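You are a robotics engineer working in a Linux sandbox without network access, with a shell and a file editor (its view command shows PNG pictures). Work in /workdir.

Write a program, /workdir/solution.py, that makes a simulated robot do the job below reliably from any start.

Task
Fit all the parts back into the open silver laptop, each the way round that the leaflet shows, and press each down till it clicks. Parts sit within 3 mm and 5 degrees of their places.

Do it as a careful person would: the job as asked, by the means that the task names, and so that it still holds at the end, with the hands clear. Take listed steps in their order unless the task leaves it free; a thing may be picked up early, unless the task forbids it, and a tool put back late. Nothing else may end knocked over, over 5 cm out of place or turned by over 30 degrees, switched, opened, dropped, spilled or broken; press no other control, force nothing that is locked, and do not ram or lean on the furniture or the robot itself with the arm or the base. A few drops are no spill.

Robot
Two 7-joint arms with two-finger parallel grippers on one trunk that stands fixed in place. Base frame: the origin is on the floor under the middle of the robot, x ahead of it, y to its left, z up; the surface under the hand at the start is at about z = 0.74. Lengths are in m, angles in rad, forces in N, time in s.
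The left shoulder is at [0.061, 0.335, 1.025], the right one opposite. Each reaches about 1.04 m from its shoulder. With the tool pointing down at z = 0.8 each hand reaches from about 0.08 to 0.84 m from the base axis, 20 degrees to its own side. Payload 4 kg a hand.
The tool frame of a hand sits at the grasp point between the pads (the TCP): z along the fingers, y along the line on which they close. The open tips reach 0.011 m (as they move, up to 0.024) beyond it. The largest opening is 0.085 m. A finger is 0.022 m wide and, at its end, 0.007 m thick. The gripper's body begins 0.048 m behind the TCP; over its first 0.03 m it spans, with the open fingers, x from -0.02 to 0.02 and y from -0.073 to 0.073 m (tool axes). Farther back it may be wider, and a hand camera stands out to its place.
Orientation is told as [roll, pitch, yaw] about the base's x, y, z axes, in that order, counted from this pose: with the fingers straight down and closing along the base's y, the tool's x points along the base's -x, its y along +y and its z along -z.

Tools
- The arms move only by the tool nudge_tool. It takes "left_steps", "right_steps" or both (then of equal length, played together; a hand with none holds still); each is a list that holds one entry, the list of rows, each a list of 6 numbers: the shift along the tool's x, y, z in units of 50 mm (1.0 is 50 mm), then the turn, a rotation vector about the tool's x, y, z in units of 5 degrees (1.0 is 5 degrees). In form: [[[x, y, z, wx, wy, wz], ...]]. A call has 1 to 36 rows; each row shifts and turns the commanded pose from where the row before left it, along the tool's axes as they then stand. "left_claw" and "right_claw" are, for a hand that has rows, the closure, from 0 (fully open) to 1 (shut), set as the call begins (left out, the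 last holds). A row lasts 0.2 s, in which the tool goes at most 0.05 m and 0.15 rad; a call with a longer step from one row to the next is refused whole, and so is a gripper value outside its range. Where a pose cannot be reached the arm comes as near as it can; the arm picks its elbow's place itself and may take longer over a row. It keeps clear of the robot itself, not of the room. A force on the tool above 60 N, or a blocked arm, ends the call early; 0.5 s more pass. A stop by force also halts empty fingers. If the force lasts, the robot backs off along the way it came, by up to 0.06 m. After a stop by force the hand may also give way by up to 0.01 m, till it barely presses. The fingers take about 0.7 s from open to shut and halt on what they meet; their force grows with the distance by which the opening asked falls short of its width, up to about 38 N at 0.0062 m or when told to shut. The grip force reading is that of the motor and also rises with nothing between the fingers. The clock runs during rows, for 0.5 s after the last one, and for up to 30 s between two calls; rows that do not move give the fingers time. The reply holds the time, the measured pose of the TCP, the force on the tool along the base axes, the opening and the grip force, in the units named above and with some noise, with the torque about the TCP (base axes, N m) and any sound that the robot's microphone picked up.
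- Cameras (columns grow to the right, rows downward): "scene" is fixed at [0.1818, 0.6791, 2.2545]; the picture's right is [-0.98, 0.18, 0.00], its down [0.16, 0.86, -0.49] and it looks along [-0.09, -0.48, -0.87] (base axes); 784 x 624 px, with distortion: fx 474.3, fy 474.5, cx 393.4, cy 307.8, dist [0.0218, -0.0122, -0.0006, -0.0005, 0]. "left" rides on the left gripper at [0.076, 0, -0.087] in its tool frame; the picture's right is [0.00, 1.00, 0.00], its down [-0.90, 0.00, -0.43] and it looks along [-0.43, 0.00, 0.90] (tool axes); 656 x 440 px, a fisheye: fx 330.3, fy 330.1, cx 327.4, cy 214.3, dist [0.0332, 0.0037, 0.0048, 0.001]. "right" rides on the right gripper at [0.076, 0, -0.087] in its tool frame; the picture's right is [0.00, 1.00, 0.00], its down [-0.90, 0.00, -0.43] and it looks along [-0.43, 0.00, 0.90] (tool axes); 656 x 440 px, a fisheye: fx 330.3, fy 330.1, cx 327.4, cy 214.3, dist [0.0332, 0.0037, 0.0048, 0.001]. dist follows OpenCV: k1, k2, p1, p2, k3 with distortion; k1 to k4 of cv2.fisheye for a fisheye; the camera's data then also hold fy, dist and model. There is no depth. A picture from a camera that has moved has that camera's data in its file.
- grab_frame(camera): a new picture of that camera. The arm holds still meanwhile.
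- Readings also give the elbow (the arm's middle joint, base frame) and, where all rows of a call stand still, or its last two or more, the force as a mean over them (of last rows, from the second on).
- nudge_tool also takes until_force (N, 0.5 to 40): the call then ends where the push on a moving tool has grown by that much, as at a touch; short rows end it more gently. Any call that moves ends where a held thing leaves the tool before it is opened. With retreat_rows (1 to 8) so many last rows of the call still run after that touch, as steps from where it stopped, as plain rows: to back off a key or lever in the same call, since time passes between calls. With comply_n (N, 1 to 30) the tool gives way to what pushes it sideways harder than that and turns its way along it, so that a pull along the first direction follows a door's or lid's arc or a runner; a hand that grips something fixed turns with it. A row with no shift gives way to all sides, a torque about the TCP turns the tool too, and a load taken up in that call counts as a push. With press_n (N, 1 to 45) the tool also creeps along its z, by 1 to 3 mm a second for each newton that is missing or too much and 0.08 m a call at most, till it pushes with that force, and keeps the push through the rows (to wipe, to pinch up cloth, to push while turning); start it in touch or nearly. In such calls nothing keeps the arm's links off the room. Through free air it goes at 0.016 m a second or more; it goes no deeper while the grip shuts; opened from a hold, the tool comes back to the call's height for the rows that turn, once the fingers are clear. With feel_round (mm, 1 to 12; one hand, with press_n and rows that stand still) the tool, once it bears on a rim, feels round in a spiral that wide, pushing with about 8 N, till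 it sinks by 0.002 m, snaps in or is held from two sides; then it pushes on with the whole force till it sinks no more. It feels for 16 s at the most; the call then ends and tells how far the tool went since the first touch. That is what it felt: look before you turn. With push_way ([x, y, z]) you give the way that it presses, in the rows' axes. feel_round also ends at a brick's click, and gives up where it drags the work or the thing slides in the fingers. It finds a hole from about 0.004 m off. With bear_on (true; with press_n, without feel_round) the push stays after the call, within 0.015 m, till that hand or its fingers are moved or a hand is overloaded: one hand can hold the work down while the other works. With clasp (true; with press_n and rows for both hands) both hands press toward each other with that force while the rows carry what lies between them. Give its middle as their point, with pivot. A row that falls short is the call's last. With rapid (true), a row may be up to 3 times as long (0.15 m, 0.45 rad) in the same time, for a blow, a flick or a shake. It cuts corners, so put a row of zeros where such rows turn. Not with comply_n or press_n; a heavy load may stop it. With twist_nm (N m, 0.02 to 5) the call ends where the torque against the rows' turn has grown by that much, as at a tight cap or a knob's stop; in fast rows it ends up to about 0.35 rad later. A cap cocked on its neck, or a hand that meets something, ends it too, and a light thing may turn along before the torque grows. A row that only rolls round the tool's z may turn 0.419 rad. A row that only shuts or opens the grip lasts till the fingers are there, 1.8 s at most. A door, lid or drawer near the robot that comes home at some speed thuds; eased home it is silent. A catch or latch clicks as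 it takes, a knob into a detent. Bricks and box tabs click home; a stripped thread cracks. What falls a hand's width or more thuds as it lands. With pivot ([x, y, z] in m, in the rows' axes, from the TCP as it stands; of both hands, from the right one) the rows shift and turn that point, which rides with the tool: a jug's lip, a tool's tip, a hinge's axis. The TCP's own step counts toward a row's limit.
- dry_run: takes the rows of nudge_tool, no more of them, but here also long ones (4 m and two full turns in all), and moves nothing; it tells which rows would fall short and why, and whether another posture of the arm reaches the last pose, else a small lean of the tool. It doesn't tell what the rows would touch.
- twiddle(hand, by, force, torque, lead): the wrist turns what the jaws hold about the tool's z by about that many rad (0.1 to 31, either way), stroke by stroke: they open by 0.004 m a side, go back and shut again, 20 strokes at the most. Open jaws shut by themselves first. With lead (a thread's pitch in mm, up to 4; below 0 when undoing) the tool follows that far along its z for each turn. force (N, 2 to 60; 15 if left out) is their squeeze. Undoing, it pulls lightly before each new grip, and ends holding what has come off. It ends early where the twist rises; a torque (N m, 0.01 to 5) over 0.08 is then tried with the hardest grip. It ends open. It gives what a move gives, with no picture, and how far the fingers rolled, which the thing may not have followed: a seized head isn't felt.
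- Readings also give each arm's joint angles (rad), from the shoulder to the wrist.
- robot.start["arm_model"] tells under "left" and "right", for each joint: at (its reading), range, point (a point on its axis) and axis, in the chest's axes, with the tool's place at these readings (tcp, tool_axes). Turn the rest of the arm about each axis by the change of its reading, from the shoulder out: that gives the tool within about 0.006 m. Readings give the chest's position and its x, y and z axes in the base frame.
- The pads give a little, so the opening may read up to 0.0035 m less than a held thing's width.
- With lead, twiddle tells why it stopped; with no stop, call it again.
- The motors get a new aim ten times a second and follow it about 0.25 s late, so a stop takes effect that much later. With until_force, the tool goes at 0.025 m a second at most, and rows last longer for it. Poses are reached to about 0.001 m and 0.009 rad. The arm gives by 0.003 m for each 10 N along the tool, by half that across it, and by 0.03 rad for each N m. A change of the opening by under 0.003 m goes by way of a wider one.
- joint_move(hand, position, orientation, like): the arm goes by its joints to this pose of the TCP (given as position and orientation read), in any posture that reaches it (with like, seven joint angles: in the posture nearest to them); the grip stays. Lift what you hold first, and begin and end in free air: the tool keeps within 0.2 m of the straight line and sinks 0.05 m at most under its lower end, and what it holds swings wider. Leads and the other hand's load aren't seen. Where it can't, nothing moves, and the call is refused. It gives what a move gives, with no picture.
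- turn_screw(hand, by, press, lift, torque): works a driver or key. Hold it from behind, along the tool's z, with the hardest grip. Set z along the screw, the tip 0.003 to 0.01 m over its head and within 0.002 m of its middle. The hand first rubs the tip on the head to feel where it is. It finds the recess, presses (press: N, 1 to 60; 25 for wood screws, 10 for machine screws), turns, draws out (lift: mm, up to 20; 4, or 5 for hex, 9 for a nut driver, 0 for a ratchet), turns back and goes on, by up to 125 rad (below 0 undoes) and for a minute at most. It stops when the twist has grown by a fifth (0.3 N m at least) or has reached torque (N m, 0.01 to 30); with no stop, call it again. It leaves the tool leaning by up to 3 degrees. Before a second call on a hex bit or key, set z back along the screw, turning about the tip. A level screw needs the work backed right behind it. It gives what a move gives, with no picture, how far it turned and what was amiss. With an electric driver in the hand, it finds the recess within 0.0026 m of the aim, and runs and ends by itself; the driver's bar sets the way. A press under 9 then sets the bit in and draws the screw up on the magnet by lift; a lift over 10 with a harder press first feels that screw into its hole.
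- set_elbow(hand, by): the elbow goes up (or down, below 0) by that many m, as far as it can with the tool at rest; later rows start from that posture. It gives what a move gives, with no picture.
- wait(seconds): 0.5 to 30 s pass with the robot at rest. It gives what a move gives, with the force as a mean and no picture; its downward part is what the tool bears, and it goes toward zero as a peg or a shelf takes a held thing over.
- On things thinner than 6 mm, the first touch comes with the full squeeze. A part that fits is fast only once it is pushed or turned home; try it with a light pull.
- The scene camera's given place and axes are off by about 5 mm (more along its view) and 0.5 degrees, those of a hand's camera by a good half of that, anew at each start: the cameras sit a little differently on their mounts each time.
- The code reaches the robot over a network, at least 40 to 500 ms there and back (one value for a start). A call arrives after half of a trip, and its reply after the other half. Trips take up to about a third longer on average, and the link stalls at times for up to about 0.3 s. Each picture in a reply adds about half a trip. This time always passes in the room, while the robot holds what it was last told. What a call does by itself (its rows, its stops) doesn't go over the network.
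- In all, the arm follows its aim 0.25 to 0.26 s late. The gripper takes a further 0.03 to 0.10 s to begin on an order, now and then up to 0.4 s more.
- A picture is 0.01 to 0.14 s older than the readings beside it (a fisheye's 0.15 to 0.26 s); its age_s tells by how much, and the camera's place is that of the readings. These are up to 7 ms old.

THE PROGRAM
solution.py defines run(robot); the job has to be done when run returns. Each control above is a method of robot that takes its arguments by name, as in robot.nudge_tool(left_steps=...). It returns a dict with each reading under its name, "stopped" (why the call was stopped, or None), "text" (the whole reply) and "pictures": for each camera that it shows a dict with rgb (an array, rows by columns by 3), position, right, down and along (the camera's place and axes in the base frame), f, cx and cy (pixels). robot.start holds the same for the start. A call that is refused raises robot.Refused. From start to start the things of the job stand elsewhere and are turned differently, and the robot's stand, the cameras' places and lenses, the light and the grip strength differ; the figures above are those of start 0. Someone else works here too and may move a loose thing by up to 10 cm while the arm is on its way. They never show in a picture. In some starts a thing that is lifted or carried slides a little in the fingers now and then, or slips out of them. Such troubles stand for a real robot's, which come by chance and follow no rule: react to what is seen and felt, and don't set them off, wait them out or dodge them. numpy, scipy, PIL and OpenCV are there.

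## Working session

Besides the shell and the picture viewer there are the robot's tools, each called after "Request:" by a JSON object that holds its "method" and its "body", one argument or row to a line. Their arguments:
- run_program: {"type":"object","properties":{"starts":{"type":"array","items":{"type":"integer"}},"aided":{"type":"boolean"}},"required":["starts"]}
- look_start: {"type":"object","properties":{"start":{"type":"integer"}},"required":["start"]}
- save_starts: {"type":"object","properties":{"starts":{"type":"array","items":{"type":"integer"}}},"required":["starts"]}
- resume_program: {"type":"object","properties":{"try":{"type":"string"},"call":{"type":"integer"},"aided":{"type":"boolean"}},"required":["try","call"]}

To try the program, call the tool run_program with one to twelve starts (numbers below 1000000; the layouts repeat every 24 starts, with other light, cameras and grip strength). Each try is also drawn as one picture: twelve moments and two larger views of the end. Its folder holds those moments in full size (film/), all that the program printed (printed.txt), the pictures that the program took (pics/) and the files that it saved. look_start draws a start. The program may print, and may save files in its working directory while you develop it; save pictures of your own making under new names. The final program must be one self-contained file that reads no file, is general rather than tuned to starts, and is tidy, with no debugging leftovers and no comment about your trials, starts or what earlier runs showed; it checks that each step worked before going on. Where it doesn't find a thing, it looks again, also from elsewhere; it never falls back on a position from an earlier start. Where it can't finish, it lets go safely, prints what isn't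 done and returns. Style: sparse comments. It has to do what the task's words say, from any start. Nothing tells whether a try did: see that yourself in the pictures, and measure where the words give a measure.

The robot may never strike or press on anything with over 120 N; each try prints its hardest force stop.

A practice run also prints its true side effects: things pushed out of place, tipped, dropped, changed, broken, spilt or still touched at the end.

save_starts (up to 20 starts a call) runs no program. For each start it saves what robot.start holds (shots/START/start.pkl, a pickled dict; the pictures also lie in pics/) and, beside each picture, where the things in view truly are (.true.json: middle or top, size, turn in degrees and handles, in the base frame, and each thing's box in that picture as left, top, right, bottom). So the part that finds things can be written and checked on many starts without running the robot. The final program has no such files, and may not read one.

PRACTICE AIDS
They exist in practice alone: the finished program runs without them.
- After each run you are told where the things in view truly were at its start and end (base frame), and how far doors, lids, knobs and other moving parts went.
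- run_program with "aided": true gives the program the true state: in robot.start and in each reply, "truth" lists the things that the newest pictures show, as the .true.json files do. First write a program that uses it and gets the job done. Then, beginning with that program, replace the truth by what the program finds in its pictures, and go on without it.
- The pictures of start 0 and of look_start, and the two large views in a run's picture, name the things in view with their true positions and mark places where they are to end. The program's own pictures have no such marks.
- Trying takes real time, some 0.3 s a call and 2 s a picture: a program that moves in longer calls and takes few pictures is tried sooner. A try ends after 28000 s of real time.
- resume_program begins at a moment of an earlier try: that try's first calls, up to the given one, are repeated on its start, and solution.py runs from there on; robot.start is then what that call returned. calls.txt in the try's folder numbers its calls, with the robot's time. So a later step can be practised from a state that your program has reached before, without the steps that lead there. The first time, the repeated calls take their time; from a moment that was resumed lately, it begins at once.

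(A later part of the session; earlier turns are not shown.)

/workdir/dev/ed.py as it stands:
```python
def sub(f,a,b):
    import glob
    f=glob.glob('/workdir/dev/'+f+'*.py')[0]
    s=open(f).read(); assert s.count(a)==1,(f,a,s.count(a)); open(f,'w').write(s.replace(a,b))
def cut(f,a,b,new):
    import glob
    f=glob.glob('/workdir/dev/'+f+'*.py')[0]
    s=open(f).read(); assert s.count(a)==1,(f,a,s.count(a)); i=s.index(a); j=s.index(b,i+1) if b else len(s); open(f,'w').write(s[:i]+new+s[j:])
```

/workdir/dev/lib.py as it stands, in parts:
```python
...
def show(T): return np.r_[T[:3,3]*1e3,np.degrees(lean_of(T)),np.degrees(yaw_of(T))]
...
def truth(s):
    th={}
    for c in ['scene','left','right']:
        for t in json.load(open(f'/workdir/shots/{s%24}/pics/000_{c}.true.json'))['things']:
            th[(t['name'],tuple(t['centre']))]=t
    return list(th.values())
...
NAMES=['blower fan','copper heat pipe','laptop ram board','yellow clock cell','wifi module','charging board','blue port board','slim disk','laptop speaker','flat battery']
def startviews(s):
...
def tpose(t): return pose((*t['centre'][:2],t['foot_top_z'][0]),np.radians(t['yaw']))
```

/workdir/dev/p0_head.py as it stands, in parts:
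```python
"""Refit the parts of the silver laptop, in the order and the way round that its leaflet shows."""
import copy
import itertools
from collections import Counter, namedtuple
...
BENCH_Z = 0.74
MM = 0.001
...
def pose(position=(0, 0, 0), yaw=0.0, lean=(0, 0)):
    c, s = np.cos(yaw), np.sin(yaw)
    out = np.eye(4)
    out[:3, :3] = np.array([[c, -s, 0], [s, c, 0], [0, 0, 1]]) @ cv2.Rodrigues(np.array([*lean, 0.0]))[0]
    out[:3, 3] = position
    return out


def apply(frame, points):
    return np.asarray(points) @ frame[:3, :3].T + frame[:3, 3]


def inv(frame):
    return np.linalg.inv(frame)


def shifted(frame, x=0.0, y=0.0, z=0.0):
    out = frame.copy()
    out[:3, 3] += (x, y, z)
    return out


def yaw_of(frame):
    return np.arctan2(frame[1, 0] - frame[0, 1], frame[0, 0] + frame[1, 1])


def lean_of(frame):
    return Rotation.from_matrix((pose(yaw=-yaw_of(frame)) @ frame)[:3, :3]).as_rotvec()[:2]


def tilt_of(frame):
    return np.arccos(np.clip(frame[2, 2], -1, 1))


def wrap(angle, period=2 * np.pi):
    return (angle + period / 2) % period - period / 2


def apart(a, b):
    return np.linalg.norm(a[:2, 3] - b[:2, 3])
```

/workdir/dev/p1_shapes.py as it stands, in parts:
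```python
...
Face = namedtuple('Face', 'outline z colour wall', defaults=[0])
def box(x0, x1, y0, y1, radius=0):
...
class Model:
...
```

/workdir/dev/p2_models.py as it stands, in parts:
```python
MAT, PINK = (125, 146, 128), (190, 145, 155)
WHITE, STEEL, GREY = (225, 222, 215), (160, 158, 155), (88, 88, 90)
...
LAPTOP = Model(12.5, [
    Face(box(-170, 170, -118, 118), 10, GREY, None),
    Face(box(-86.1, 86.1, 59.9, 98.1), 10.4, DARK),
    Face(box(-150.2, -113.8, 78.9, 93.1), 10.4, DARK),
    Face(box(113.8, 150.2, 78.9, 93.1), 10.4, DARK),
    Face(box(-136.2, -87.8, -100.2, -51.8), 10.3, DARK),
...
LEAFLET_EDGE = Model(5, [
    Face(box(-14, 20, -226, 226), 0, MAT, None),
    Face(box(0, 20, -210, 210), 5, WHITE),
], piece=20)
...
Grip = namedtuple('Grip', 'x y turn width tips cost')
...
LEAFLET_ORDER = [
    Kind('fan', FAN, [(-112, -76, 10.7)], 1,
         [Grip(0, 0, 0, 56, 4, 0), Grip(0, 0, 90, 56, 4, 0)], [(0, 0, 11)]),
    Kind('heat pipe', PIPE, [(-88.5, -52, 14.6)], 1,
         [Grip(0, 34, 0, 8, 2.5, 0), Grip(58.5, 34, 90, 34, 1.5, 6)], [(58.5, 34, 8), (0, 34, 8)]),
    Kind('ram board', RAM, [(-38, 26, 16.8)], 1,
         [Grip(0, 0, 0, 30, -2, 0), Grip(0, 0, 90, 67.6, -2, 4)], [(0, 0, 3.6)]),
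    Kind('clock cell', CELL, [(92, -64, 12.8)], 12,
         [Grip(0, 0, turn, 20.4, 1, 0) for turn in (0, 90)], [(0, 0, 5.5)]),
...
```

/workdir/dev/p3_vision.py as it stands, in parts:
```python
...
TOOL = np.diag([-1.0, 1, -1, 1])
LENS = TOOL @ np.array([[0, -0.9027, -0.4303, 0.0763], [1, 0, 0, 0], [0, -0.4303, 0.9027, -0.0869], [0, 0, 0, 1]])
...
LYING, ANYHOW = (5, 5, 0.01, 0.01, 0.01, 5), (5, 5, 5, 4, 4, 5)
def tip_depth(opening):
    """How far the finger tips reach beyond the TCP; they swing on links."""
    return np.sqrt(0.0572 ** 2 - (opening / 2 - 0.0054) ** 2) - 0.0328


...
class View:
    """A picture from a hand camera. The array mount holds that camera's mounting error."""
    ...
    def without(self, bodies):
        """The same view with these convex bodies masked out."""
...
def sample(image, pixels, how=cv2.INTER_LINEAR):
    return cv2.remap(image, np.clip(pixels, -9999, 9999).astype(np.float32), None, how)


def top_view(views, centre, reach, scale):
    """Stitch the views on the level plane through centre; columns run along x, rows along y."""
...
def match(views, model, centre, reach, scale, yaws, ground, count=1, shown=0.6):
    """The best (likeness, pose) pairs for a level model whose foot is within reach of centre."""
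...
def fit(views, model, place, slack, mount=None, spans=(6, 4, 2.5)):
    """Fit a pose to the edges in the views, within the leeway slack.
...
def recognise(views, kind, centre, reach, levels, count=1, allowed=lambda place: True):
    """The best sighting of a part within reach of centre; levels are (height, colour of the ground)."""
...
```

```bash
cd /workdir; cat > dev/p4_arm.py <<'E'

# Moving an arm.

UPPER_ARM, FOREARM, WRIST = 0.4208, 0.3143, 0.3095
SHORTEST, LONGEST = 0.31, 0.724
WIDEST, FINGER = 0.085, 0.011


class Mishap(Exception):
    """A step did not go as planned."""


def angle_between(a, b):
    return np.arccos(np.clip(((a[:3, :3] * b[:3, :3]).sum() - 1) / 2, -1, 1))


def blend(start, end, share):
    return pose(start[:3, 3] + share * (end[:3, 3] - start[:3, 3]),
                yaw_of(start) + share * wrap(yaw_of(end) - yaw_of(start)),
                lean_of(start) + share * (lean_of(end) - lean_of(start)))


def between(start, end, step):
    """Poses on the straight line from start to end, without the start."""
    count = int(max(np.linalg.norm((end - start)[:3, 3]) / step, angle_between(start, end) / 0.1)) + 1
    return [blend(start, end, k / count) for k in range(1, count + 1)]


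class Arm:
    def __init__(self, robot, name, readings):
        self.robot, self.name, self.readings = robot, name, readings
        self.side = 1 if name == 'left' else -1
        joints = robot.start['arm_model'][name]['point']
        self.shoulder = np.add(robot.start['chest position'], [*joints[0][:2], joints[1][2]])
        self.aim = self.hand
        self.mount = np.zeros(6)
        self.balance = np.ones(3, np.float32)
        self.clicks = 0

    def read(self, what):
        return self.readings[f'{self.name}_{what}']

    @property
    def hand(self):
        out = pose(self.read('position'))
        out[:3, :3] = Rotation.from_euler('xyz', self.read('orientation')).as_matrix()
        return out

    def wrist(self, hand):
        """Distance, bearing and height of the wrist from the shoulder."""
        x, y, z = hand[:3, 3] + WRIST * hand[:3, 2] - self.shoulder
        return np.array([np.hypot(x, y), np.arctan2(y, x), z])

    def under_wrist(self, distance, bearing, z, yaw, lean=(0, 0)):
        hand = pose((0, 0, z), yaw, lean)
        hand[:2, 3] = self.shoulder[:2] + distance * np.array([np.cos(bearing), np.sin(bearing)]) - WRIST * hand[:2, 2]
        return hand

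    def posture(self, hand):
        """With the elbow up: the arm's stretch, the wrist's bend and the last joint's turn from its end."""
        distance, bearing, height = self.wrist(hand)
        stretch = np.hypot(distance, height)
        fold = np.arccos(np.clip((FOREARM ** 2 + stretch ** 2 - UPPER_ARM ** 2) / (2 * FOREARM * stretch), -1, 1))
        forearm = hand[:3, :3].T @ pose(yaw=bearing, lean=(0, fold - np.arctan2(distance, -height)))[:3, :3]
        return stretch, forearm[2, 0], self.side * np.arctan2(forearm[1, 2], -forearm[0, 2]) % (2 * np.pi)

    def ease(self, hand):
        """About how many metres a pose lies inside the arm's limits."""
        stretch, bend, twist = self.posture(hand)
        return min(LONGEST - stretch, stretch - SHORTEST, 0.05 * (bend - 0.33), 0.03 * (2.85 - abs(twist - np.pi)))

    def swing(self, start, end):
        """Poses that take the wrist round the shoulder and turn the hand as its last joint allows."""
        first, last = (np.r_[self.wrist(hand)[:2], hand[2, 3], yaw_of(hand), lean_of(hand)] for hand in (start, end))
        rough = self.side * (self.posture(end)[2] - self.posture(start)[2]) + last[1] - first[1]
        last[3] = first[3] + rough + wrap(last[3] - first[3] - rough)
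        change = np.abs(last - first)
        length = np.linalg.norm([change[0], max(first[0], last[0]) * change[1], change[2]])
        length += WRIST * (np.hypot(*change[4:]) + change[3] * max(tilt_of(start), tilt_of(end)))
        count = int(max(length / 0.045, (change[3] + np.hypot(*change[4:])) / 0.14)) + 1
        return [self.under_wrist(*row[:4], row[4:]) for row in np.linspace(first, last, count + 1)[1:]]

    def play(self, path, opening=None, **options):
        """Go through the poses; gives the reason if the move was stopped."""
        if opening is not None:
            options[f'{self.name}_claw'] = float(np.clip(1 - opening / WIDEST, 0, 1))
        for first in range(0, len(path), 36):
            poses, rows = [self.aim, *path[first:first + 36]], []
            for a, b in zip(poses, poses[1:]):
                step = TOOL @ inv(a) @ b @ TOOL
                turn = Rotation.from_matrix(step[:3, :3]).as_rotvec(degrees=True)
                rows.append(np.r_[step[:3, 3] / 0.05, turn / 5].round(7).tolist())
            reply = self.robot.nudge_tool(**{f'{self.name}_steps': [rows]}, **options)
            self.readings.update(reply)
            self.clicks += any(sound in str(reply.get('heard')) for sound in ('snap', 'click'))
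            self.aim = self.stopping_point(poses) if reply['stopped'] else poses[-1]
            if reply['stopped']:
                return reply['stopped']
        return None

    def stopping_point(self, poses):
        hand, points = self.hand, []
        for a, b in zip(poses, poses[1:]):
            way = (b - a)[:3] * (0.1, 0.1, 0.1, 1)
            gone = (hand - a)[:3] * (0.1, 0.1, 0.1, 1)
            points.append(blend(a, b, np.clip((gone * way).sum() / ((way * way).sum() + 1e-12), -3, 3)))
        misses = [np.linalg.norm((hand - point)[:3] * (0.1, 0.1, 0.1, 1)) for point in points]
        return points[np.argmin(misses)] if min(misses) < 0.004 else hand

    def follow(self, path, opening=None):
        stopped = self.play(path, opening)
        if stopped:
            raise Mishap(stopped)

    def line(self, end, step=0.012):
        return between(self.aim, end, step)

    def touch(self, depth, force, step=0.001):
        """Sink until the push has grown by force; tells whether it did."""
        return bool(self.play(self.line(shifted(self.aim, z=-depth), step), until_force=force))

    def view(self, picture):
        lens = pose(picture['position'])
        lens[:3, :3] = np.array([picture['right'], picture['down'], picture['along']]).T
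        view = View(picture, blend(self.hand, lens @ inv(LENS), 0.5), self.read('opening'), self.mount)
        view.image *= self.balance
        return view

    def look(self):
        return self.view(self.robot.grab_frame(camera=self.name)['pictures'][self.name])

E
cat > dev/p5_scene.py <<'E'

# What lies where.

LEAFLET = np.array([(x, y, z) for y in (-0.21, 0.21) for x, z in ((0, 0), (0.195, 0), (0.15, 0.265), (0.195, 0.265))])
LEVELS = [(0, MAT), (0.014, PINK), (0.013, None)]
# Balls round the fingers, the gripper, the wrist and the camera: x, y, z, radius.
HAND_BALLS = MM * np.array([(0, 0, -12, 14), (0, 44, 0, 16), (0, -44, 0, 16), (0, 52, 45, 27), (0, -52, 45, 27),
                            (0, 0, 95, 48), (0, 0, 160, 50), (0, 0, 230, 52), (0, 0, 310, 62),
                            (-78, 0, 97, 26), (-50, 0, 130, 26)])
GLIMPSED, SURE = 0.6, 0.68


class Part:
    def __init__(self, kind):
        self.kind, self.model = kind, kind.model
        self.place = None
        self.bay = None
        self.pressed = False
        self.failures = Counter()


def footprint(model, place, margin=0.0):
    counts = ((model.high - model.low + 2 * margin) / 0.012).astype(int) + 2
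    xs, ys = map(np.linspace, model.low - margin, model.high + margin, counts)
    return apply(place, [(x, y, 0) for x in xs for y in ys])


def covers(model, place, points, margin=0.0):
    local = apply(inv(place), points)[..., :2]
    return ((local > model.low - margin) & (local < model.high + margin)).all(-1)


class Scene:
    CENTRE, REACH, CELL_SIZE = (0.6, 0, BENCH_Z), (0.42, 0.6), 0.005

    def __init__(self):
        self.parts = [Part(kind) for kind in LEAFLET_ORDER for _ in kind.bays]
        self.laptop = self.leaflet = self.cells = self.bare = None

    def seat(self, bay):
        return self.laptop @ pose(np.multiply(bay, MM))

    def open_bays(self, kind):
        return [bay for bay in kind.bays if all(part.bay != bay for part in self.parts)]

    def loose(self, but=None):
        return [part for part in self.parts if part is not but and not part.bay and part.place is not None]

    def fitted_bodies(self):
        return [apply(self.seat(part.bay), part.model.corners) for part in self.parts if part.bay]

    def find_laptop(self, views):
        views = [view.without(self.fitted_bodies()) for view in views]
        (score, guess), = match(views, LAPTOP, self.CENTRE, (0.3, 0.4), 0.004, np.radians(range(0, 360, 4)), MAT,
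                                shown=0.35)
        if score > 0.62:
            self.laptop = fit(views, LAPTOP, guess, LYING, spans=(10, 6, 4, 2.5))[0]
        return score > 0.62

    def track_laptop(self, view):
        place, support = fit([view.without(self.fitted_bodies())], LAPTOP, self.laptop, LYING)
        if support > 0.6:
            self.laptop = place
        return support > 0.6

    def find_leaflet(self, views):
        (score, place), = match(views, LEAFLET_EDGE, (0.78, 0, BENCH_Z), (0.22, 0.4), 0.004,
                                np.radians(np.arange(-36, 37, 1.5)), None, shown=0.5)
        if score > 0.6:
            self.leaflet = place
        return score > 0.6

    def find_part(self, part, views, centre=CENTRE, reach=REACH, levels=LEVELS, least=GLIMPSED):
        def vacant(place):
            return not any(covers(other.model, other.place, place[:3, 3]) for other in self.loose(part)
                           if other.kind is part.kind)

        views = [view.without([apply(self.leaflet, LEAFLET)]) for view in views]
        twins = [self.seat(bay) for bay in part.kind.bays if bay not in self.open_bays(part.kind)]
        found = recognise(views, part.kind, centre, reach, levels, 1 if max(reach) < 0.05 else 4,
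                          lambda place: vacant(place) and all(apart(place, twin) > 0.02 for twin in twins))
        if found.merit > least:
            part.place = found.place
        return found.merit > least

    def map_mat(self, views):
        """Note where the mat is bare, or will be once the parts and the laptop are off it."""
        self.cells, image, _ = top_view(views, self.CENTRE, self.REACH, self.CELL_SIZE)
        brightness = image.mean(-1, keepdims=True) + 1e-6
        self.bare = np.linalg.norm(image / brightness - MAT / np.mean(MAT), axis=-1) < 0.07
        self.bare &= brightness[..., 0] > 0.45 * np.mean(MAT)
        for model, place in [(LAPTOP, self.laptop), *((part.model, part.place) for part in self.loose())]:
            if place[2, 3] < BENCH_Z + 0.004:
                self.bare |= covers(model, place, self.cells, 0.016)

    def room(self, part):
        """A function that gives the least distance of points from anything on the mat but this part."""
        free = self.bare & ~covers(LAPTOP, self.laptop, self.cells)
        for other in self.loose(part):
            free &= ~covers(other.model, other.place, self.cells)
        distance = cv2.distanceTransform(free.astype(np.uint8), cv2.DIST_L2, 5) * self.CELL_SIZE
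        return lambda points: sample(distance, (points - self.cells[0, 0])[None, :, :2] / self.CELL_SIZE).min()

    def clearance(self, hand, load=()):
        """How far the hand, and the points of a load given in its frame, stay off the leaflet."""
        if self.leaflet is None:
            return 1.0
        balls = np.vstack([HAND_BALLS, *(np.r_[point, 0] for point in load)])
        x, y, z = apply(inv(self.leaflet) @ hand, balls[:, :3]).T
        outside = np.max([0.5 * z - 0.866 * x, z - 0.265, x - 0.195], 0)
        beside = np.abs(y) - 0.215
        gaps = np.hypot(np.maximum(outside, 0), np.maximum(beside, 0)) + np.minimum(np.maximum(outside, beside), 0)
        return (gaps - balls[:, 3]).min()

E
cat > dev/p6_plan.py <<'E'

# Planning. Costs are about one for every six degrees that the hand leans.

# A way to hold a part; frame is the hand's pose in the part's frame.
Hold = namedtuple('Hold', 'cost arm grip frame')
# The next thing to do with a part: 'insert' it in bay, 'shift' it to place, or 'rake' till the hand is at place.
Move = namedtuple('Move', 'cost action hold place bay', defaults=[None])
CARRY_Z = BENCH_Z + 0.053
OFF_LEAFLET = 0.008
NEVER = np.inf


def cheapest(options, count=None):
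    return sorted((option for option in options if option[0] < NEVER), key=lambda option: option[0])[:count]


def grip_frame(grip, pitch):
    """The hand leaning about its closing line, with the tips' lower corner at the grip's height."""
    corner = np.sign(pitch) * FINGER
    inset = corner * max(0, 1 - abs(pitch) / 45) if grip.width else 0
    return (pose(np.multiply((grip.x, grip.y, grip.tips), MM), np.radians(grip.turn))
            @ pose((inset, 0, 0), lean=(0, np.radians(pitch))) @ pose((-corner, 0, tip_depth(grip.width * MM))))


def hovering(hand, place):
    return shifted(hand, z=max(CARRY_Z - place[2, 3], 0.03))


class Planner:
    def __init__(self, scene, arms):
        self.scene, self.arms = scene, arms

    def margin(self, arm, hand, load=()):
        return min(arm.ease(hand), self.scene.clearance(hand, load) - OFF_LEAFLET)

    def route(self, arm, start, end, load=()):
        """The most direct way that stays in reach and off the leaflet."""
        def tucked(hand, farthest, lift):
            distance, bearing, _ = arm.wrist(hand)
            lift += max([0, *(apply(hand, load)[:, 2].min() - hand[2, 3] - point[2] for point in load)])
            twist = np.clip(arm.posture(hand)[2], 0.4, 2 * np.pi - 0.4)
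            return arm.under_wrist(np.clip(distance, 0.4, farthest), bearing, hand[2, 3] + lift,
                                   bearing + arm.side * twist)

        detours = [[]]
        for farthest, lift in ((0.68, 0.01), (0.56, 0.01), (0.66, 0.1), (0.5, 0.1)):
            ends = [tucked(hand, farthest, lift) for hand in (start, end)]
            detours += [ends[:1], ends[1:], ends]
        least = min(0, self.margin(arm, start, load), self.margin(arm, end, load)) - 0.004
        for detour in detours:
            stops = [start, *detour, end]
            path = [hand for a, b in zip(stops, stops[1:]) for hand in arm.swing(a, b)]
            if all(self.margin(arm, hand, load) > least for hand in path):
                return path
        raise Mishap('no clear way for the hand')

    def reach(self, hold, model, place, spare=0.0):
        """Cost and pose of the hand for a part at place; far out the part may be canted a little."""
        arm = hold.arm
        if arm.ease(place @ hold.frame) < -0.04:
            return NEVER, None
        turn = pose(yaw=yaw_of(hold.frame))
        for roll in (0, 1.5, -1.5, 3, -3, 4.5, -4.5, 6, -6):
            canted = turn @ pose(lean=(np.radians(roll), 0)) @ turn.T
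            heights = apply(canted, model.corners[::2])[:, 2]
            if np.ptp(heights) > 0.005:
                break
            hand = shifted(place @ canted @ hold.frame, z=-heights.min())
            if all(self.margin(arm, one) > spare for one in (hand, hovering(hand, place))):
                off_bench = max(0, abs((hand @ LENS)[1, 3]) - 0.42)
                wound_up = max(0, abs(arm.posture(hand)[2] - np.pi) - 2.2)
                return 0.5 * abs(roll) + 600 * np.ptp(heights) + 15 * off_bench + wound_up, hand
        return NEVER, None

    def holds(self, part, arms, grips):
        for arm, grip, flip, pitch in itertools.product(arms, grips, (0, 180), range(-20, 45, 4)):
            cost = grip.cost + max(pitch / 6, -pitch / 4) + 1.5 * part.failures[arm, grip]
            yield Hold(cost, arm, grip, grip_frame(grip._replace(turn=grip.turn + flip), pitch))

    def effort(self, arm, hand):
        return 0.15 * abs(arm.posture(hand)[2] - arm.posture(arm.aim)[2]) + min(2 * angle_between(hand, arm.aim), 0.5)

    def seats(self, part):
        return [(bay, self.scene.seat(bay) @ pose(yaw=2 * np.pi * k / part.kind.symmetry))
                for bay in self.scene.open_bays(part.kind) for k in range(part.kind.symmetry)]

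    def next_move(self, part):
        """Straight into a bay if one hold serves at both ends, else by way of a better place on the mat."""
        picks, puts, direct = [], [], []
        for hold in self.holds(part, self.arms, part.kind.grips):
            pick, hand = self.reach(hold, part.model, part.place)
            pick += 0 if hand is None else self.effort(hold.arm, hand)
            put, bay, seat = min(((self.reach(hold, part.model, seat)[0], bay, seat) for bay, seat in self.seats(part)),
                                 key=lambda option: option[0])
            picks.append((hold.cost + pick, hold))
            puts.append((hold.cost + put, hold))
            direct.append(Move(hold.cost + pick + put, 'insert', hold, seat, bay))
        picks, puts, moves = cheapest(picks, 5), cheapest(puts, 4), cheapest(direct, 1)
        if not puts:
            raise Mishap('its bay is out of reach')
        puts = [put for put in puts if put[0] < puts[0][0] + 1.5]
        for cost, hold in picks:
            cost = cost - 0.7 * hold.cost + puts[0][0] + 3
            if all(cost < move.cost for move in moves):
                moves += [Move(cost, 'shift', hold, place) for place in self.stopover(part, hold, puts)]
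        if all(move.cost > puts[0][0] + 7 for move in moves):
            moves += [move._replace(cost=puts[0][0] + 7) for move in self.rakes(part)]
        if not moves:
            raise Mishap('it lies out of reach')
        return cheapest(moves)[0]

    def stopover(self, part, hold, puts):
        """A free place, if there is one, where this hold can leave the part for one of the holds in puts."""
        room, model = self.scene.room(part), part.model
        spots = [spot for spot in self.scene.cells[::6, ::6].reshape(-1, 3) if spot[0] > 0.3 and room(spot[None]) > 0.04]
        spots.sort(key=lambda spot: np.linalg.norm(spot - part.place[:3, 3]) - 3 * min(room(spot[None]), 0.09))
        for spot, turn in itertools.product(spots, sorted(range(-150, 181, 30), key=abs)):
            place = pose(spot, yaw_of(part.place) + np.radians(turn))
            if (hold.arm.ease(place @ hold.frame) > 0.004 and room(footprint(model, place)) > 0.028
                    and self.reach(hold, model, place, 0.004)[0] < 0.7
                    and any(self.reach(put, model, place, 0.005)[0] < 0.7 for _, put in puts)):
                return [place]
        return []

    def rakes(self, part):
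        """The best way, if any, to draw a part nearer with the finger tips set down behind it."""
        room, model, moves = self.scene.room(part), part.model, []
        holds = [hold for hold in self.holds(part, self.arms, part.kind.grips) if hold.cost < 5]
        for arm, turn in itertools.product(self.arms, range(0, 360, 90)):
            side = pose(yaw=np.radians(turn))
            x, y, _ = apply(side.T, model.corners).T
            middle = apply(side, (x.min() - 0.021, y.mean(), 0)) / MM
            grip = Grip(*middle[:2], turn, np.clip(0.7 * np.ptp(y) / MM - 12, 1, 70), 3.5, 0)
            frames = [grip_frame(grip, pitch) for pitch in range(4, 56, 4)]
            behind = apply(part.place @ side, [(x.min() - 0.02, y.mean() + k * grip.width * MM, 0) for k in (-0.5, 0.5)])

            def first_hold(place):
                options = (Hold(tilt_of(frame) * 10, arm, grip, frame) for frame in frames)
                return next((hold for hold in options if self.reach(hold, model, place)[0] < 0.7), None)

            start = first_hold(part.place)
            if start is None or room(behind) < 0.01 or part.place[2, 3] > BENCH_Z + 0.004:
                continue
            for length, veer in itertools.product((0.04, 0.07, 0.1, 0.13, 0.16), (0, 0.35, -0.35)):
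                way = (part.place @ side)[:3, :3] @ (length * np.cos(veer), length * np.sin(veer), 0)
                end = shifted(part.place, *way)
                pushed = end @ side @ pose((0.01, 0, 0)) @ side.T
                finish = first_hold(pushed)
                swept = np.vstack([footprint(model, shifted(part.place, *way * k)) for k in (0.25, 0.5, 0.75, 1)])
                if finish and room(swept) > 0.008 and room(footprint(model, end)) > 0.018:
                    after = min((hold.cost + self.reach(hold, model, end)[0] for hold in holds), default=NEVER)
                    moves.append(Move(start.cost + 20 * length + 3 * abs(veer) + after, 'rake', start,
                                      pushed @ finish.frame))
        return cheapest(moves, 1)

    def press_pose(self, part, arm, seat, spot):
        """Pose of the hand with its shut tips on a spot of the part."""
        grips = [Grip(*spot[:2], turn, 0, spot[2], 0) for turn in (0, 45, 90, 135)]
        hands = [(hold.cost, seat @ hold.frame) for hold in self.holds(part, [arm], grips)]
        options = cheapest((cost + 6 * self.effort(arm, hand), hand) for cost, hand in hands
                           if min(self.margin(arm, hand), self.margin(arm, hovering(hand, seat))) > 0)
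        if not options:
            raise Mishap('it cannot be reached to press it')
        return options[0][1]

    def vantage(self, arm, point, height):
        """A pose from which the camera sees the point well, or None."""
        options = []
        for yaw, pitch in itertools.product(np.radians(range(0, 360, 20)), np.radians((0, 12, 24, 36))):
            hand = pose(yaw=yaw, lean=(0, pitch))
            sight_line = apply(hand, (0.3, 0, -1))
            hand[:3, 3] = point + height * sight_line / sight_line[2] - (hand @ LENS)[:3, 3]
            for back in (0, 0.05, 0.1, 0.15):
                distance, bearing, _ = arm.wrist(hand)
                near = arm.under_wrist(distance - back, bearing, hand[2, 3], yaw, (0, pitch))
                if self.margin(arm, near) > 0.004:
                    options.append((4 * pitch + 30 * back + 3 * self.effort(arm, near), near))
        return next((hand for _, hand in cheapest(options)), None)

E
sed -i 's/(92, -64, 12.8)\], 12,/(92, -64, 12.8)], 4,/' dev/p2_models.py
cat > dev/plansim.py <<'E'
exec(open('/workdir/dev/lib.py').read())
import time,sys
class FR:
    def __init__(s,n): s.start=pickle.load(open(f'/workdir/shots/{n}/start.pkl','rb'))
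def sim(s,rng=None,verbose=True,movelap=False):
    r=FR(s); arms=[Arm(r,n,r.start) for n in('left','right')]; sc=Scene(); V=startviews(s); th=truth(s)
    sc.laptop=tpose([t for t in th if t['name']=='silver laptop'][0]); assert sc.find_leaflet(V)
    for k,n in zip(LEAFLET_ORDER,NAMES):
        for p,t in zip([p for p in sc.parts if p.kind is k],[t for t in th if t['name']==n]): p.place=tpose(t)
    sc.map_mat(V); ok=top_view(V,sc.CENTRE,sc.REACH,sc.CELL_SIZE)[2]; c=sc.cells; l=apply(inv(sc.leaflet),c)
    sc.bare|=(cv2.erode(ok,np.ones((3,3)))==0)&(c[...,0]>.25)&(c[...,0]<1)&(abs(c[...,1])<.42)&~((l[...,0]>0)&(abs(l[...,1])<.21))
    pl=Planner(sc,arms); out=[]; tmax=0
    def go(a,end,load=()):
        path=pl.route(a,a.aim,end,load); d=len(path)-len(a.swing(a.aim,end))
        for p,q in zip([a.aim,*path],path): assert np.linalg.norm((p-q)[:3,3])<.05 and angle_between(p,q)<.15
        a.aim=end; return '+%d'%d if d else ''
    park=lambda a:pose((0.38,0.44*a.side,0.98),a.side*1.5)
    for a in arms: a.aim=park(a)
    for p in sc.parts:
        if rng is not None and p.place[2,3]<.745:
            room=sc.room(p)
            for _ in range(50):
                an=rng.uniform(0,6.28); q=shifted(p.place,*(rng.uniform(.05,.1)*np.array([np.cos(an),np.sin(an)])))@pose(yaw=rng.uniform(-.5,.5))
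                if room(footprint(p.model,q))>.015: p.place=q; break
        L=[]
        try:
          for it in range(6):
            t0=time.time(); m=pl.next_move(p); tmax=max(tmax,time.time()-t0); a=m.hold.arm
            for o in arms:
                if o is not a: go(o,park(o))
            c1,h=pl.reach(m.hold,p.model,p.place); x=go(a,hovering(h,p.place)); roll=lambda h:round(abs(np.degrees(np.arcsin(h[2,1]))))
            d=f'{m.action[0]}{a.name[0].upper()}{np.degrees(lean_of(m.hold.frame)[1]):.0f}'+(f'g{p.kind.grips.index(m.hold.grip)}' if m.hold.grip.cost else '')+(f'r{roll(h)}' if roll(h) else '')+x
            if m.action=='rake':
                way=apply(m.place,(FINGER,0,-.024))-apply(h,(FINGER,0,-.024)); n=np.linalg.norm(way); p.place=shifted(p.place,*(way*(n-.01)/n)[:2]); a.aim=shifted(m.place,z=.05); L.append(d+'(%.2f)'%n); continue
            c2,h2=pl.reach(m.hold,p.model,m.place); d+=(f'R{roll(h2)}' if roll(h2) else '')+go(a,hovering(h2,m.place),apply(inv(m.hold.frame),p.model.corners)).replace('+','*'); L.append(d)
            p.place=m.place
            if m.action=='insert':
                p.bay=m.bay; go(a,hovering(pl.press_pose(p,a,m.place,p.kind.spots[0]),m.place)); break
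          else: L.append('LOOP!!')
        except Mishap as e: L.append('FAIL!! '+str(e)+str(show(p.place).round()[[0,1,5]]))
        if L not in(['iL0'],['iR0']) and (verbose or '!!' in L[-1]): out.append(p.kind.name[:4]+' '+' '.join(L))
    if out: print(s,'%.1fs'%tmax,', '.join(out),flush=True)
if __name__=='__main__':
    if len(sys.argv)<2:
        for s in range(24): sim(s)
    else:
        for k in range(int(sys.argv[1])):
            for s in range(24): sim(s,np.random.default_rng(s+100*k),False)
E
time python3 dev/plansim.py
```

```text
0 0.2s fan FAIL!! it lies out of reach[895. 237.  98.], ram  iR16, spea iR8g1, spea iL12g1, batt sL0 iR36R3
1 0.2s batt iL0r2
2 0.2s batt rL40+2(0.18) iL0
3 0.2s fan iR4, ram  iR4, spea iL0g1, batt iL12*7
4 0.2s ram  iR8, spea iR8g1, batt iL8*3
5 0.2s ram  iR4, batt sL28r6 iL0
6 0.2s spea FAIL!! it lies out of reach[894. 238. 170.], batt iL8
7 0.2s port iR0g1, batt iL12*4
8 0.2s spea iR0g1, batt iL20*9
9 0.2s batt iL8*3
10 0.2s spea iL12
11 0.6s spea sL0g1 iR0g1, batt iL16*5
12 0.2s spea iL0r2, batt rL28(0.12) iL0
13 0.2s batt sL28 iL0
14 0.2s heat iL12, disk iR12*5, spea iL8g1
15 0.2s spea sL0 iR4, batt rL20(0.05) sL12 iL-4
16 0.2s fan sL32 iL0, char iR4, disk iR4*1
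17 0.2s disk sR28g1+-1 iR0
18 0.2s spea iL20+-1*6
19 0.3s spea sL0 iR4, batt iL0r6*-1
20 0.2s disk iR20+-2*7, spea sL36 iL0, batt iL0+3*1
21 0.2s fan FAIL!! it lies out of reach[812. 262.  -8.]
22 0.2s char iR12, port iR8, disk iR8, spea iL16, batt iL4r3
23 0.2s char iR12, port iR8, disk sR4 iR0, spea iL0g1, batt FAIL!! it lies out of reach[861. 353.  15.]
real	0m44.931s
user	0m44.521s
sys	0m0.506s
```

```bash
cd /workdir; python3 - <<'E'
exec(open('dev/ed.py').read())
cut('p5',"# Balls round the fingers","GLIMPSED,","")
sub('p4',"def angle_between",'''@functools.lru_cache(None)
def hand_balls(opening):
    """Balls (x, y, z, radius) round the fingers, their links, the gripper, the wrist and the camera."""
    pad, tip = opening / 2 / MM, tip_depth(opening) / MM
    paired = [(8, pad + 3, 3 - tip, 5), (7, pad + 5, 18 - tip, 6), (6, pad + 10, 35 - tip, 10),
              (5, pad + 24, 51 - tip, 8), (0, pad / 2 + 41, 64 - tip, 9), (0, 59, 80 - tip, 10),
              (0, 58, 96 - tip, 11), (0, pad / 2 + 10, 55, 21)]
    single = [(0, 0, 100, 44), (0, 0, 140, 44), (0, 0, 185, 50), (0, 0, 245, 52), (0, 0, 310, 62),
              (-78, 0, 97, 27), (-50, 0, 130, 27)]
    return MM * np.array([(i * x, j * y, z, r) for x, y, z, r in paired for i in (1, -1) for j in (1, -1)] + single)


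def angle_between''')
sub('p0',"import itertools","import functools\nimport itertools")
cut('p5',"    def clearance(","        x, y, z = apply(inv(self.leaflet)",'''    def clearance(self, hand, balls):
        """How far balls given in the hand's frame stay off the leaflet and its prop."""
        if self.leaflet is None:
            return 1.0
''')
sub('p5',"- 0.215","- 0.21")
sub('p2',"FAN = ","""SHEET = Model(0, [Face(box(4, 301, -210, 210), 2, WHITE)], piece=15)
SHEET.middle, SHEET.half = (apply(pose(lean=(0, -np.pi / 3)), points) for points in (SHEET.middle, SHEET.half))
FAN = """)
cut('p6',"    def margin(","        detours = [[]]",'''    def margin(self, arm, hand, balls=hand_balls(WIDEST)):
        return min(arm.ease(hand), self.scene.clearance(hand, balls) - OFF_LEAFLET)

    def route(self, arm, end, balls):
        """The most direct way that stays in reach and off the leaflet."""
        def tucked(hand, farthest, lift):
            distance, bearing, _ = arm.wrist(hand)
            lift += max(0, (balls[:, :3] @ hand[2, :3]).min() - balls[:, 2].min())
            twist = np.clip(arm.posture(hand)[2], 0.4, 2 * np.pi - 0.4)
            return arm.under_wrist(np.clip(distance, 0.4, farthest), bearing, hand[2, 3] + lift,
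                                   bearing + arm.side * twist)

        def passable(hand):
            return all(arm.ease(hand) > min(0, arm.ease(stop)) - 0.004 for stop in [start]) and (
                self.scene.clearance(hand, balls) > min(0.02, *(
                    0.8 * self.scene.clearance(stop, balls) + 0.05 * apart(stop, hand) - 0.001 for stop in (start, end))))

        start = arm.aim
''')
cut('p6',"        least = min(0, self.margin","        for detour","")
sub('p6',"all(self.margin(arm, hand, load) > least for hand in path)","all(passable(hand) for a, b in zip([start, *path], path) for hand in (blend(a, b, 0.5), b))")
sub('p6',"OFF_LEAFLET = 0.008","OFF_LEAFLET = 0.005")
sub('p6',"6, -6):","6, -6, 9, -9, 12, -12):")
cut('p6',"        turn = pose(yaw=yaw_of(hold.frame))","    def holds(",'''        turn, balls = pose(yaw=yaw_of(hold.frame)), hand_balls(wide(hold.grip))
        best = NEVER, None
        for roll in (0, 1.5, -1.5, 3, -3, 4.5, -4.5, 6, -6, 9, -9, 12, -12):
            canted = turn @ pose(lean=(np.radians(roll), 0)) @ turn.T
            heights = apply(canted, model.corners[::2])[:, 2]
            cost = 0.3 * abs(roll) + 900 * np.ptp(heights)
            if np.ptp(heights) > 0.005 or cost >= best[0]:
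                break
            hand = shifted(place @ canted @ hold.frame, z=-heights.min())
            above = hovering(hand, place)
            if min(arm.ease(hand), arm.ease(above)) < spare:
                continue
            gap = min(self.scene.clearance(one, balls) for one in np.linspace(hand, above, 7))
            cost += 400 * max(0, 0.015 - gap) + 15 * max(0, abs((hand @ LENS)[1, 3]) - 0.42)
            cost += max(0, abs(arm.posture(hand)[2] - np.pi) - 2.2)
            if gap > OFF_LEAFLET and cost < best[0]:
                best = cost, hand
        return best

''')
sub('p6',"def hovering",'''def wide(grip):
    return min(grip.width * MM + 0.012, WIDEST)


def hovering''')
sub('p6',"min(self.margin(arm, hand), self.margin(arm, hovering(hand, seat))) > 0)","all(self.margin(arm, one, hand_balls(0)) > 0 for one in (hand, hovering(hand, seat))))")
sub('plansim',"def go(a,end,load=()):\n        path=pl.route(a,a.aim,end,load)","def go(a,end,load=(),w=.06):\n        path=pl.route(a,end,np.vstack([hand_balls(w),*(np.r_[q,0] for q in load)]))")
sub('plansim',"go(a,hovering(h,p.place))","go(a,hovering(h,p.place),w=wide(m.hold.grip))")
sub('plansim',"p.model.corners))","p.model.corners),m.hold.grip.width*MM)")
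sub('plansim',"assert sc.find_leaflet(V)","assert sc.find_leaflet(V); sc.leaflet=fit(V,SHEET,sc.leaflet,LYING)[0]")
E
time python3 dev/plansim.py; cat > t.py <<'E'
exec(open('dev/lib.py').read())
for s in(7,13,15,16,18,19,20):
    V=startviews(s); T={t['name']:t for t in truth(s)}; sc=Scene(); sc.find_leaflet(V)
    for v in V: fit([v],LAPTOP,tpose(T['silver laptop']),[.3,.3,.01,.01,.01,.3],mount=v.mount,spans=(10,6,4,2.5))
    p,su=fit(V,SHEET,sc.leaflet,LYING); L=tpose(T['leaflet'])@pose(yaw=np.pi/2)@pose((-.0965,0,0))
    print(s,show(inv(L)@sc.leaflet)[[0,1,5]],show(inv(L)@p)[[0,1,5]],round(su,2))
E
python3 t.py
```

```text
0 0.3s fan sL28 iL0, ram  iR16, spea iR8g1, spea iL12g1, batt sL0 iR36R3
1 0.3s batt iL0r2
2 0.3s batt rL40+1(0.18) iL0
3 0.3s fan iR4, ram  iR4, batt iL12*11
4 0.3s ram  iR8, spea iR8g1, batt iL8*3
5 0.3s ram  iR4, batt sL20 iL0*1
6 0.3s spea iL24r9*6, batt iL8
7 0.3s port iR0g1, batt iL12*4
8 0.3s batt iL20*10
9 0.3s batt iL8*3
10 0.3s spea iL12
11 0.5s spea sL0g1 iR4, batt iL16*5
12 0.3s spea iL0r2, batt rL28(0.12) iL0
13 0.3s batt sL28*10 iL4*4
14 0.3s heat iL12, disk iR12*5, spea iL8g1
15 0.3s spea sL0 iR4, batt rL20(0.05) sL12 iL-4
16 0.3s fan sL32 iL0, char iR4, disk iR4+1*1, batt iL0*1
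17 0.3s disk sR28g1+-1*8 iR0, batt iL0*1
18 0.4s spea iL20+-1*6
19 0.4s spea sL0 iR4, batt iL0r6*-1
20 0.3s disk iR20+-2*7, spea sL36 iL0, batt iL0+3*1
21 0.3s fan iL8*3
22 0.3s char iR12, port iR8, disk iR8, spea iL16, batt iL4r3
23 0.3s char iR12, port iR8, disk sR4 iR0, spea iL0g1, batt sL28 iL0
7 [-4.54  1.24  1.  ] [0.89 0.26 0.13] 1.0
13 [-2.52 -0.27  0.5 ] [ 1.18  0.22 -0.3 ] 1.0
15 [1.5 0.  0. ] [ 0.74  0.46 -0.08] 1.0
16 [-6.95 -2.79  0.5 ] [-0.88 -0.91 -0.39] 1.0
18 [-3.48  1.75  0.5 ] [0.18 0.84 0.14] 1.0
19 [-5.67 -1.13 -0.5 ] [ 1.43 -0.14 -0.38] 1.0
20 [-5.5  0.   0. ] [ 0.65 -0.16  0.16] 1.0
real	0m58.157s
user	0m57.922s
sys	0m0.396s
```

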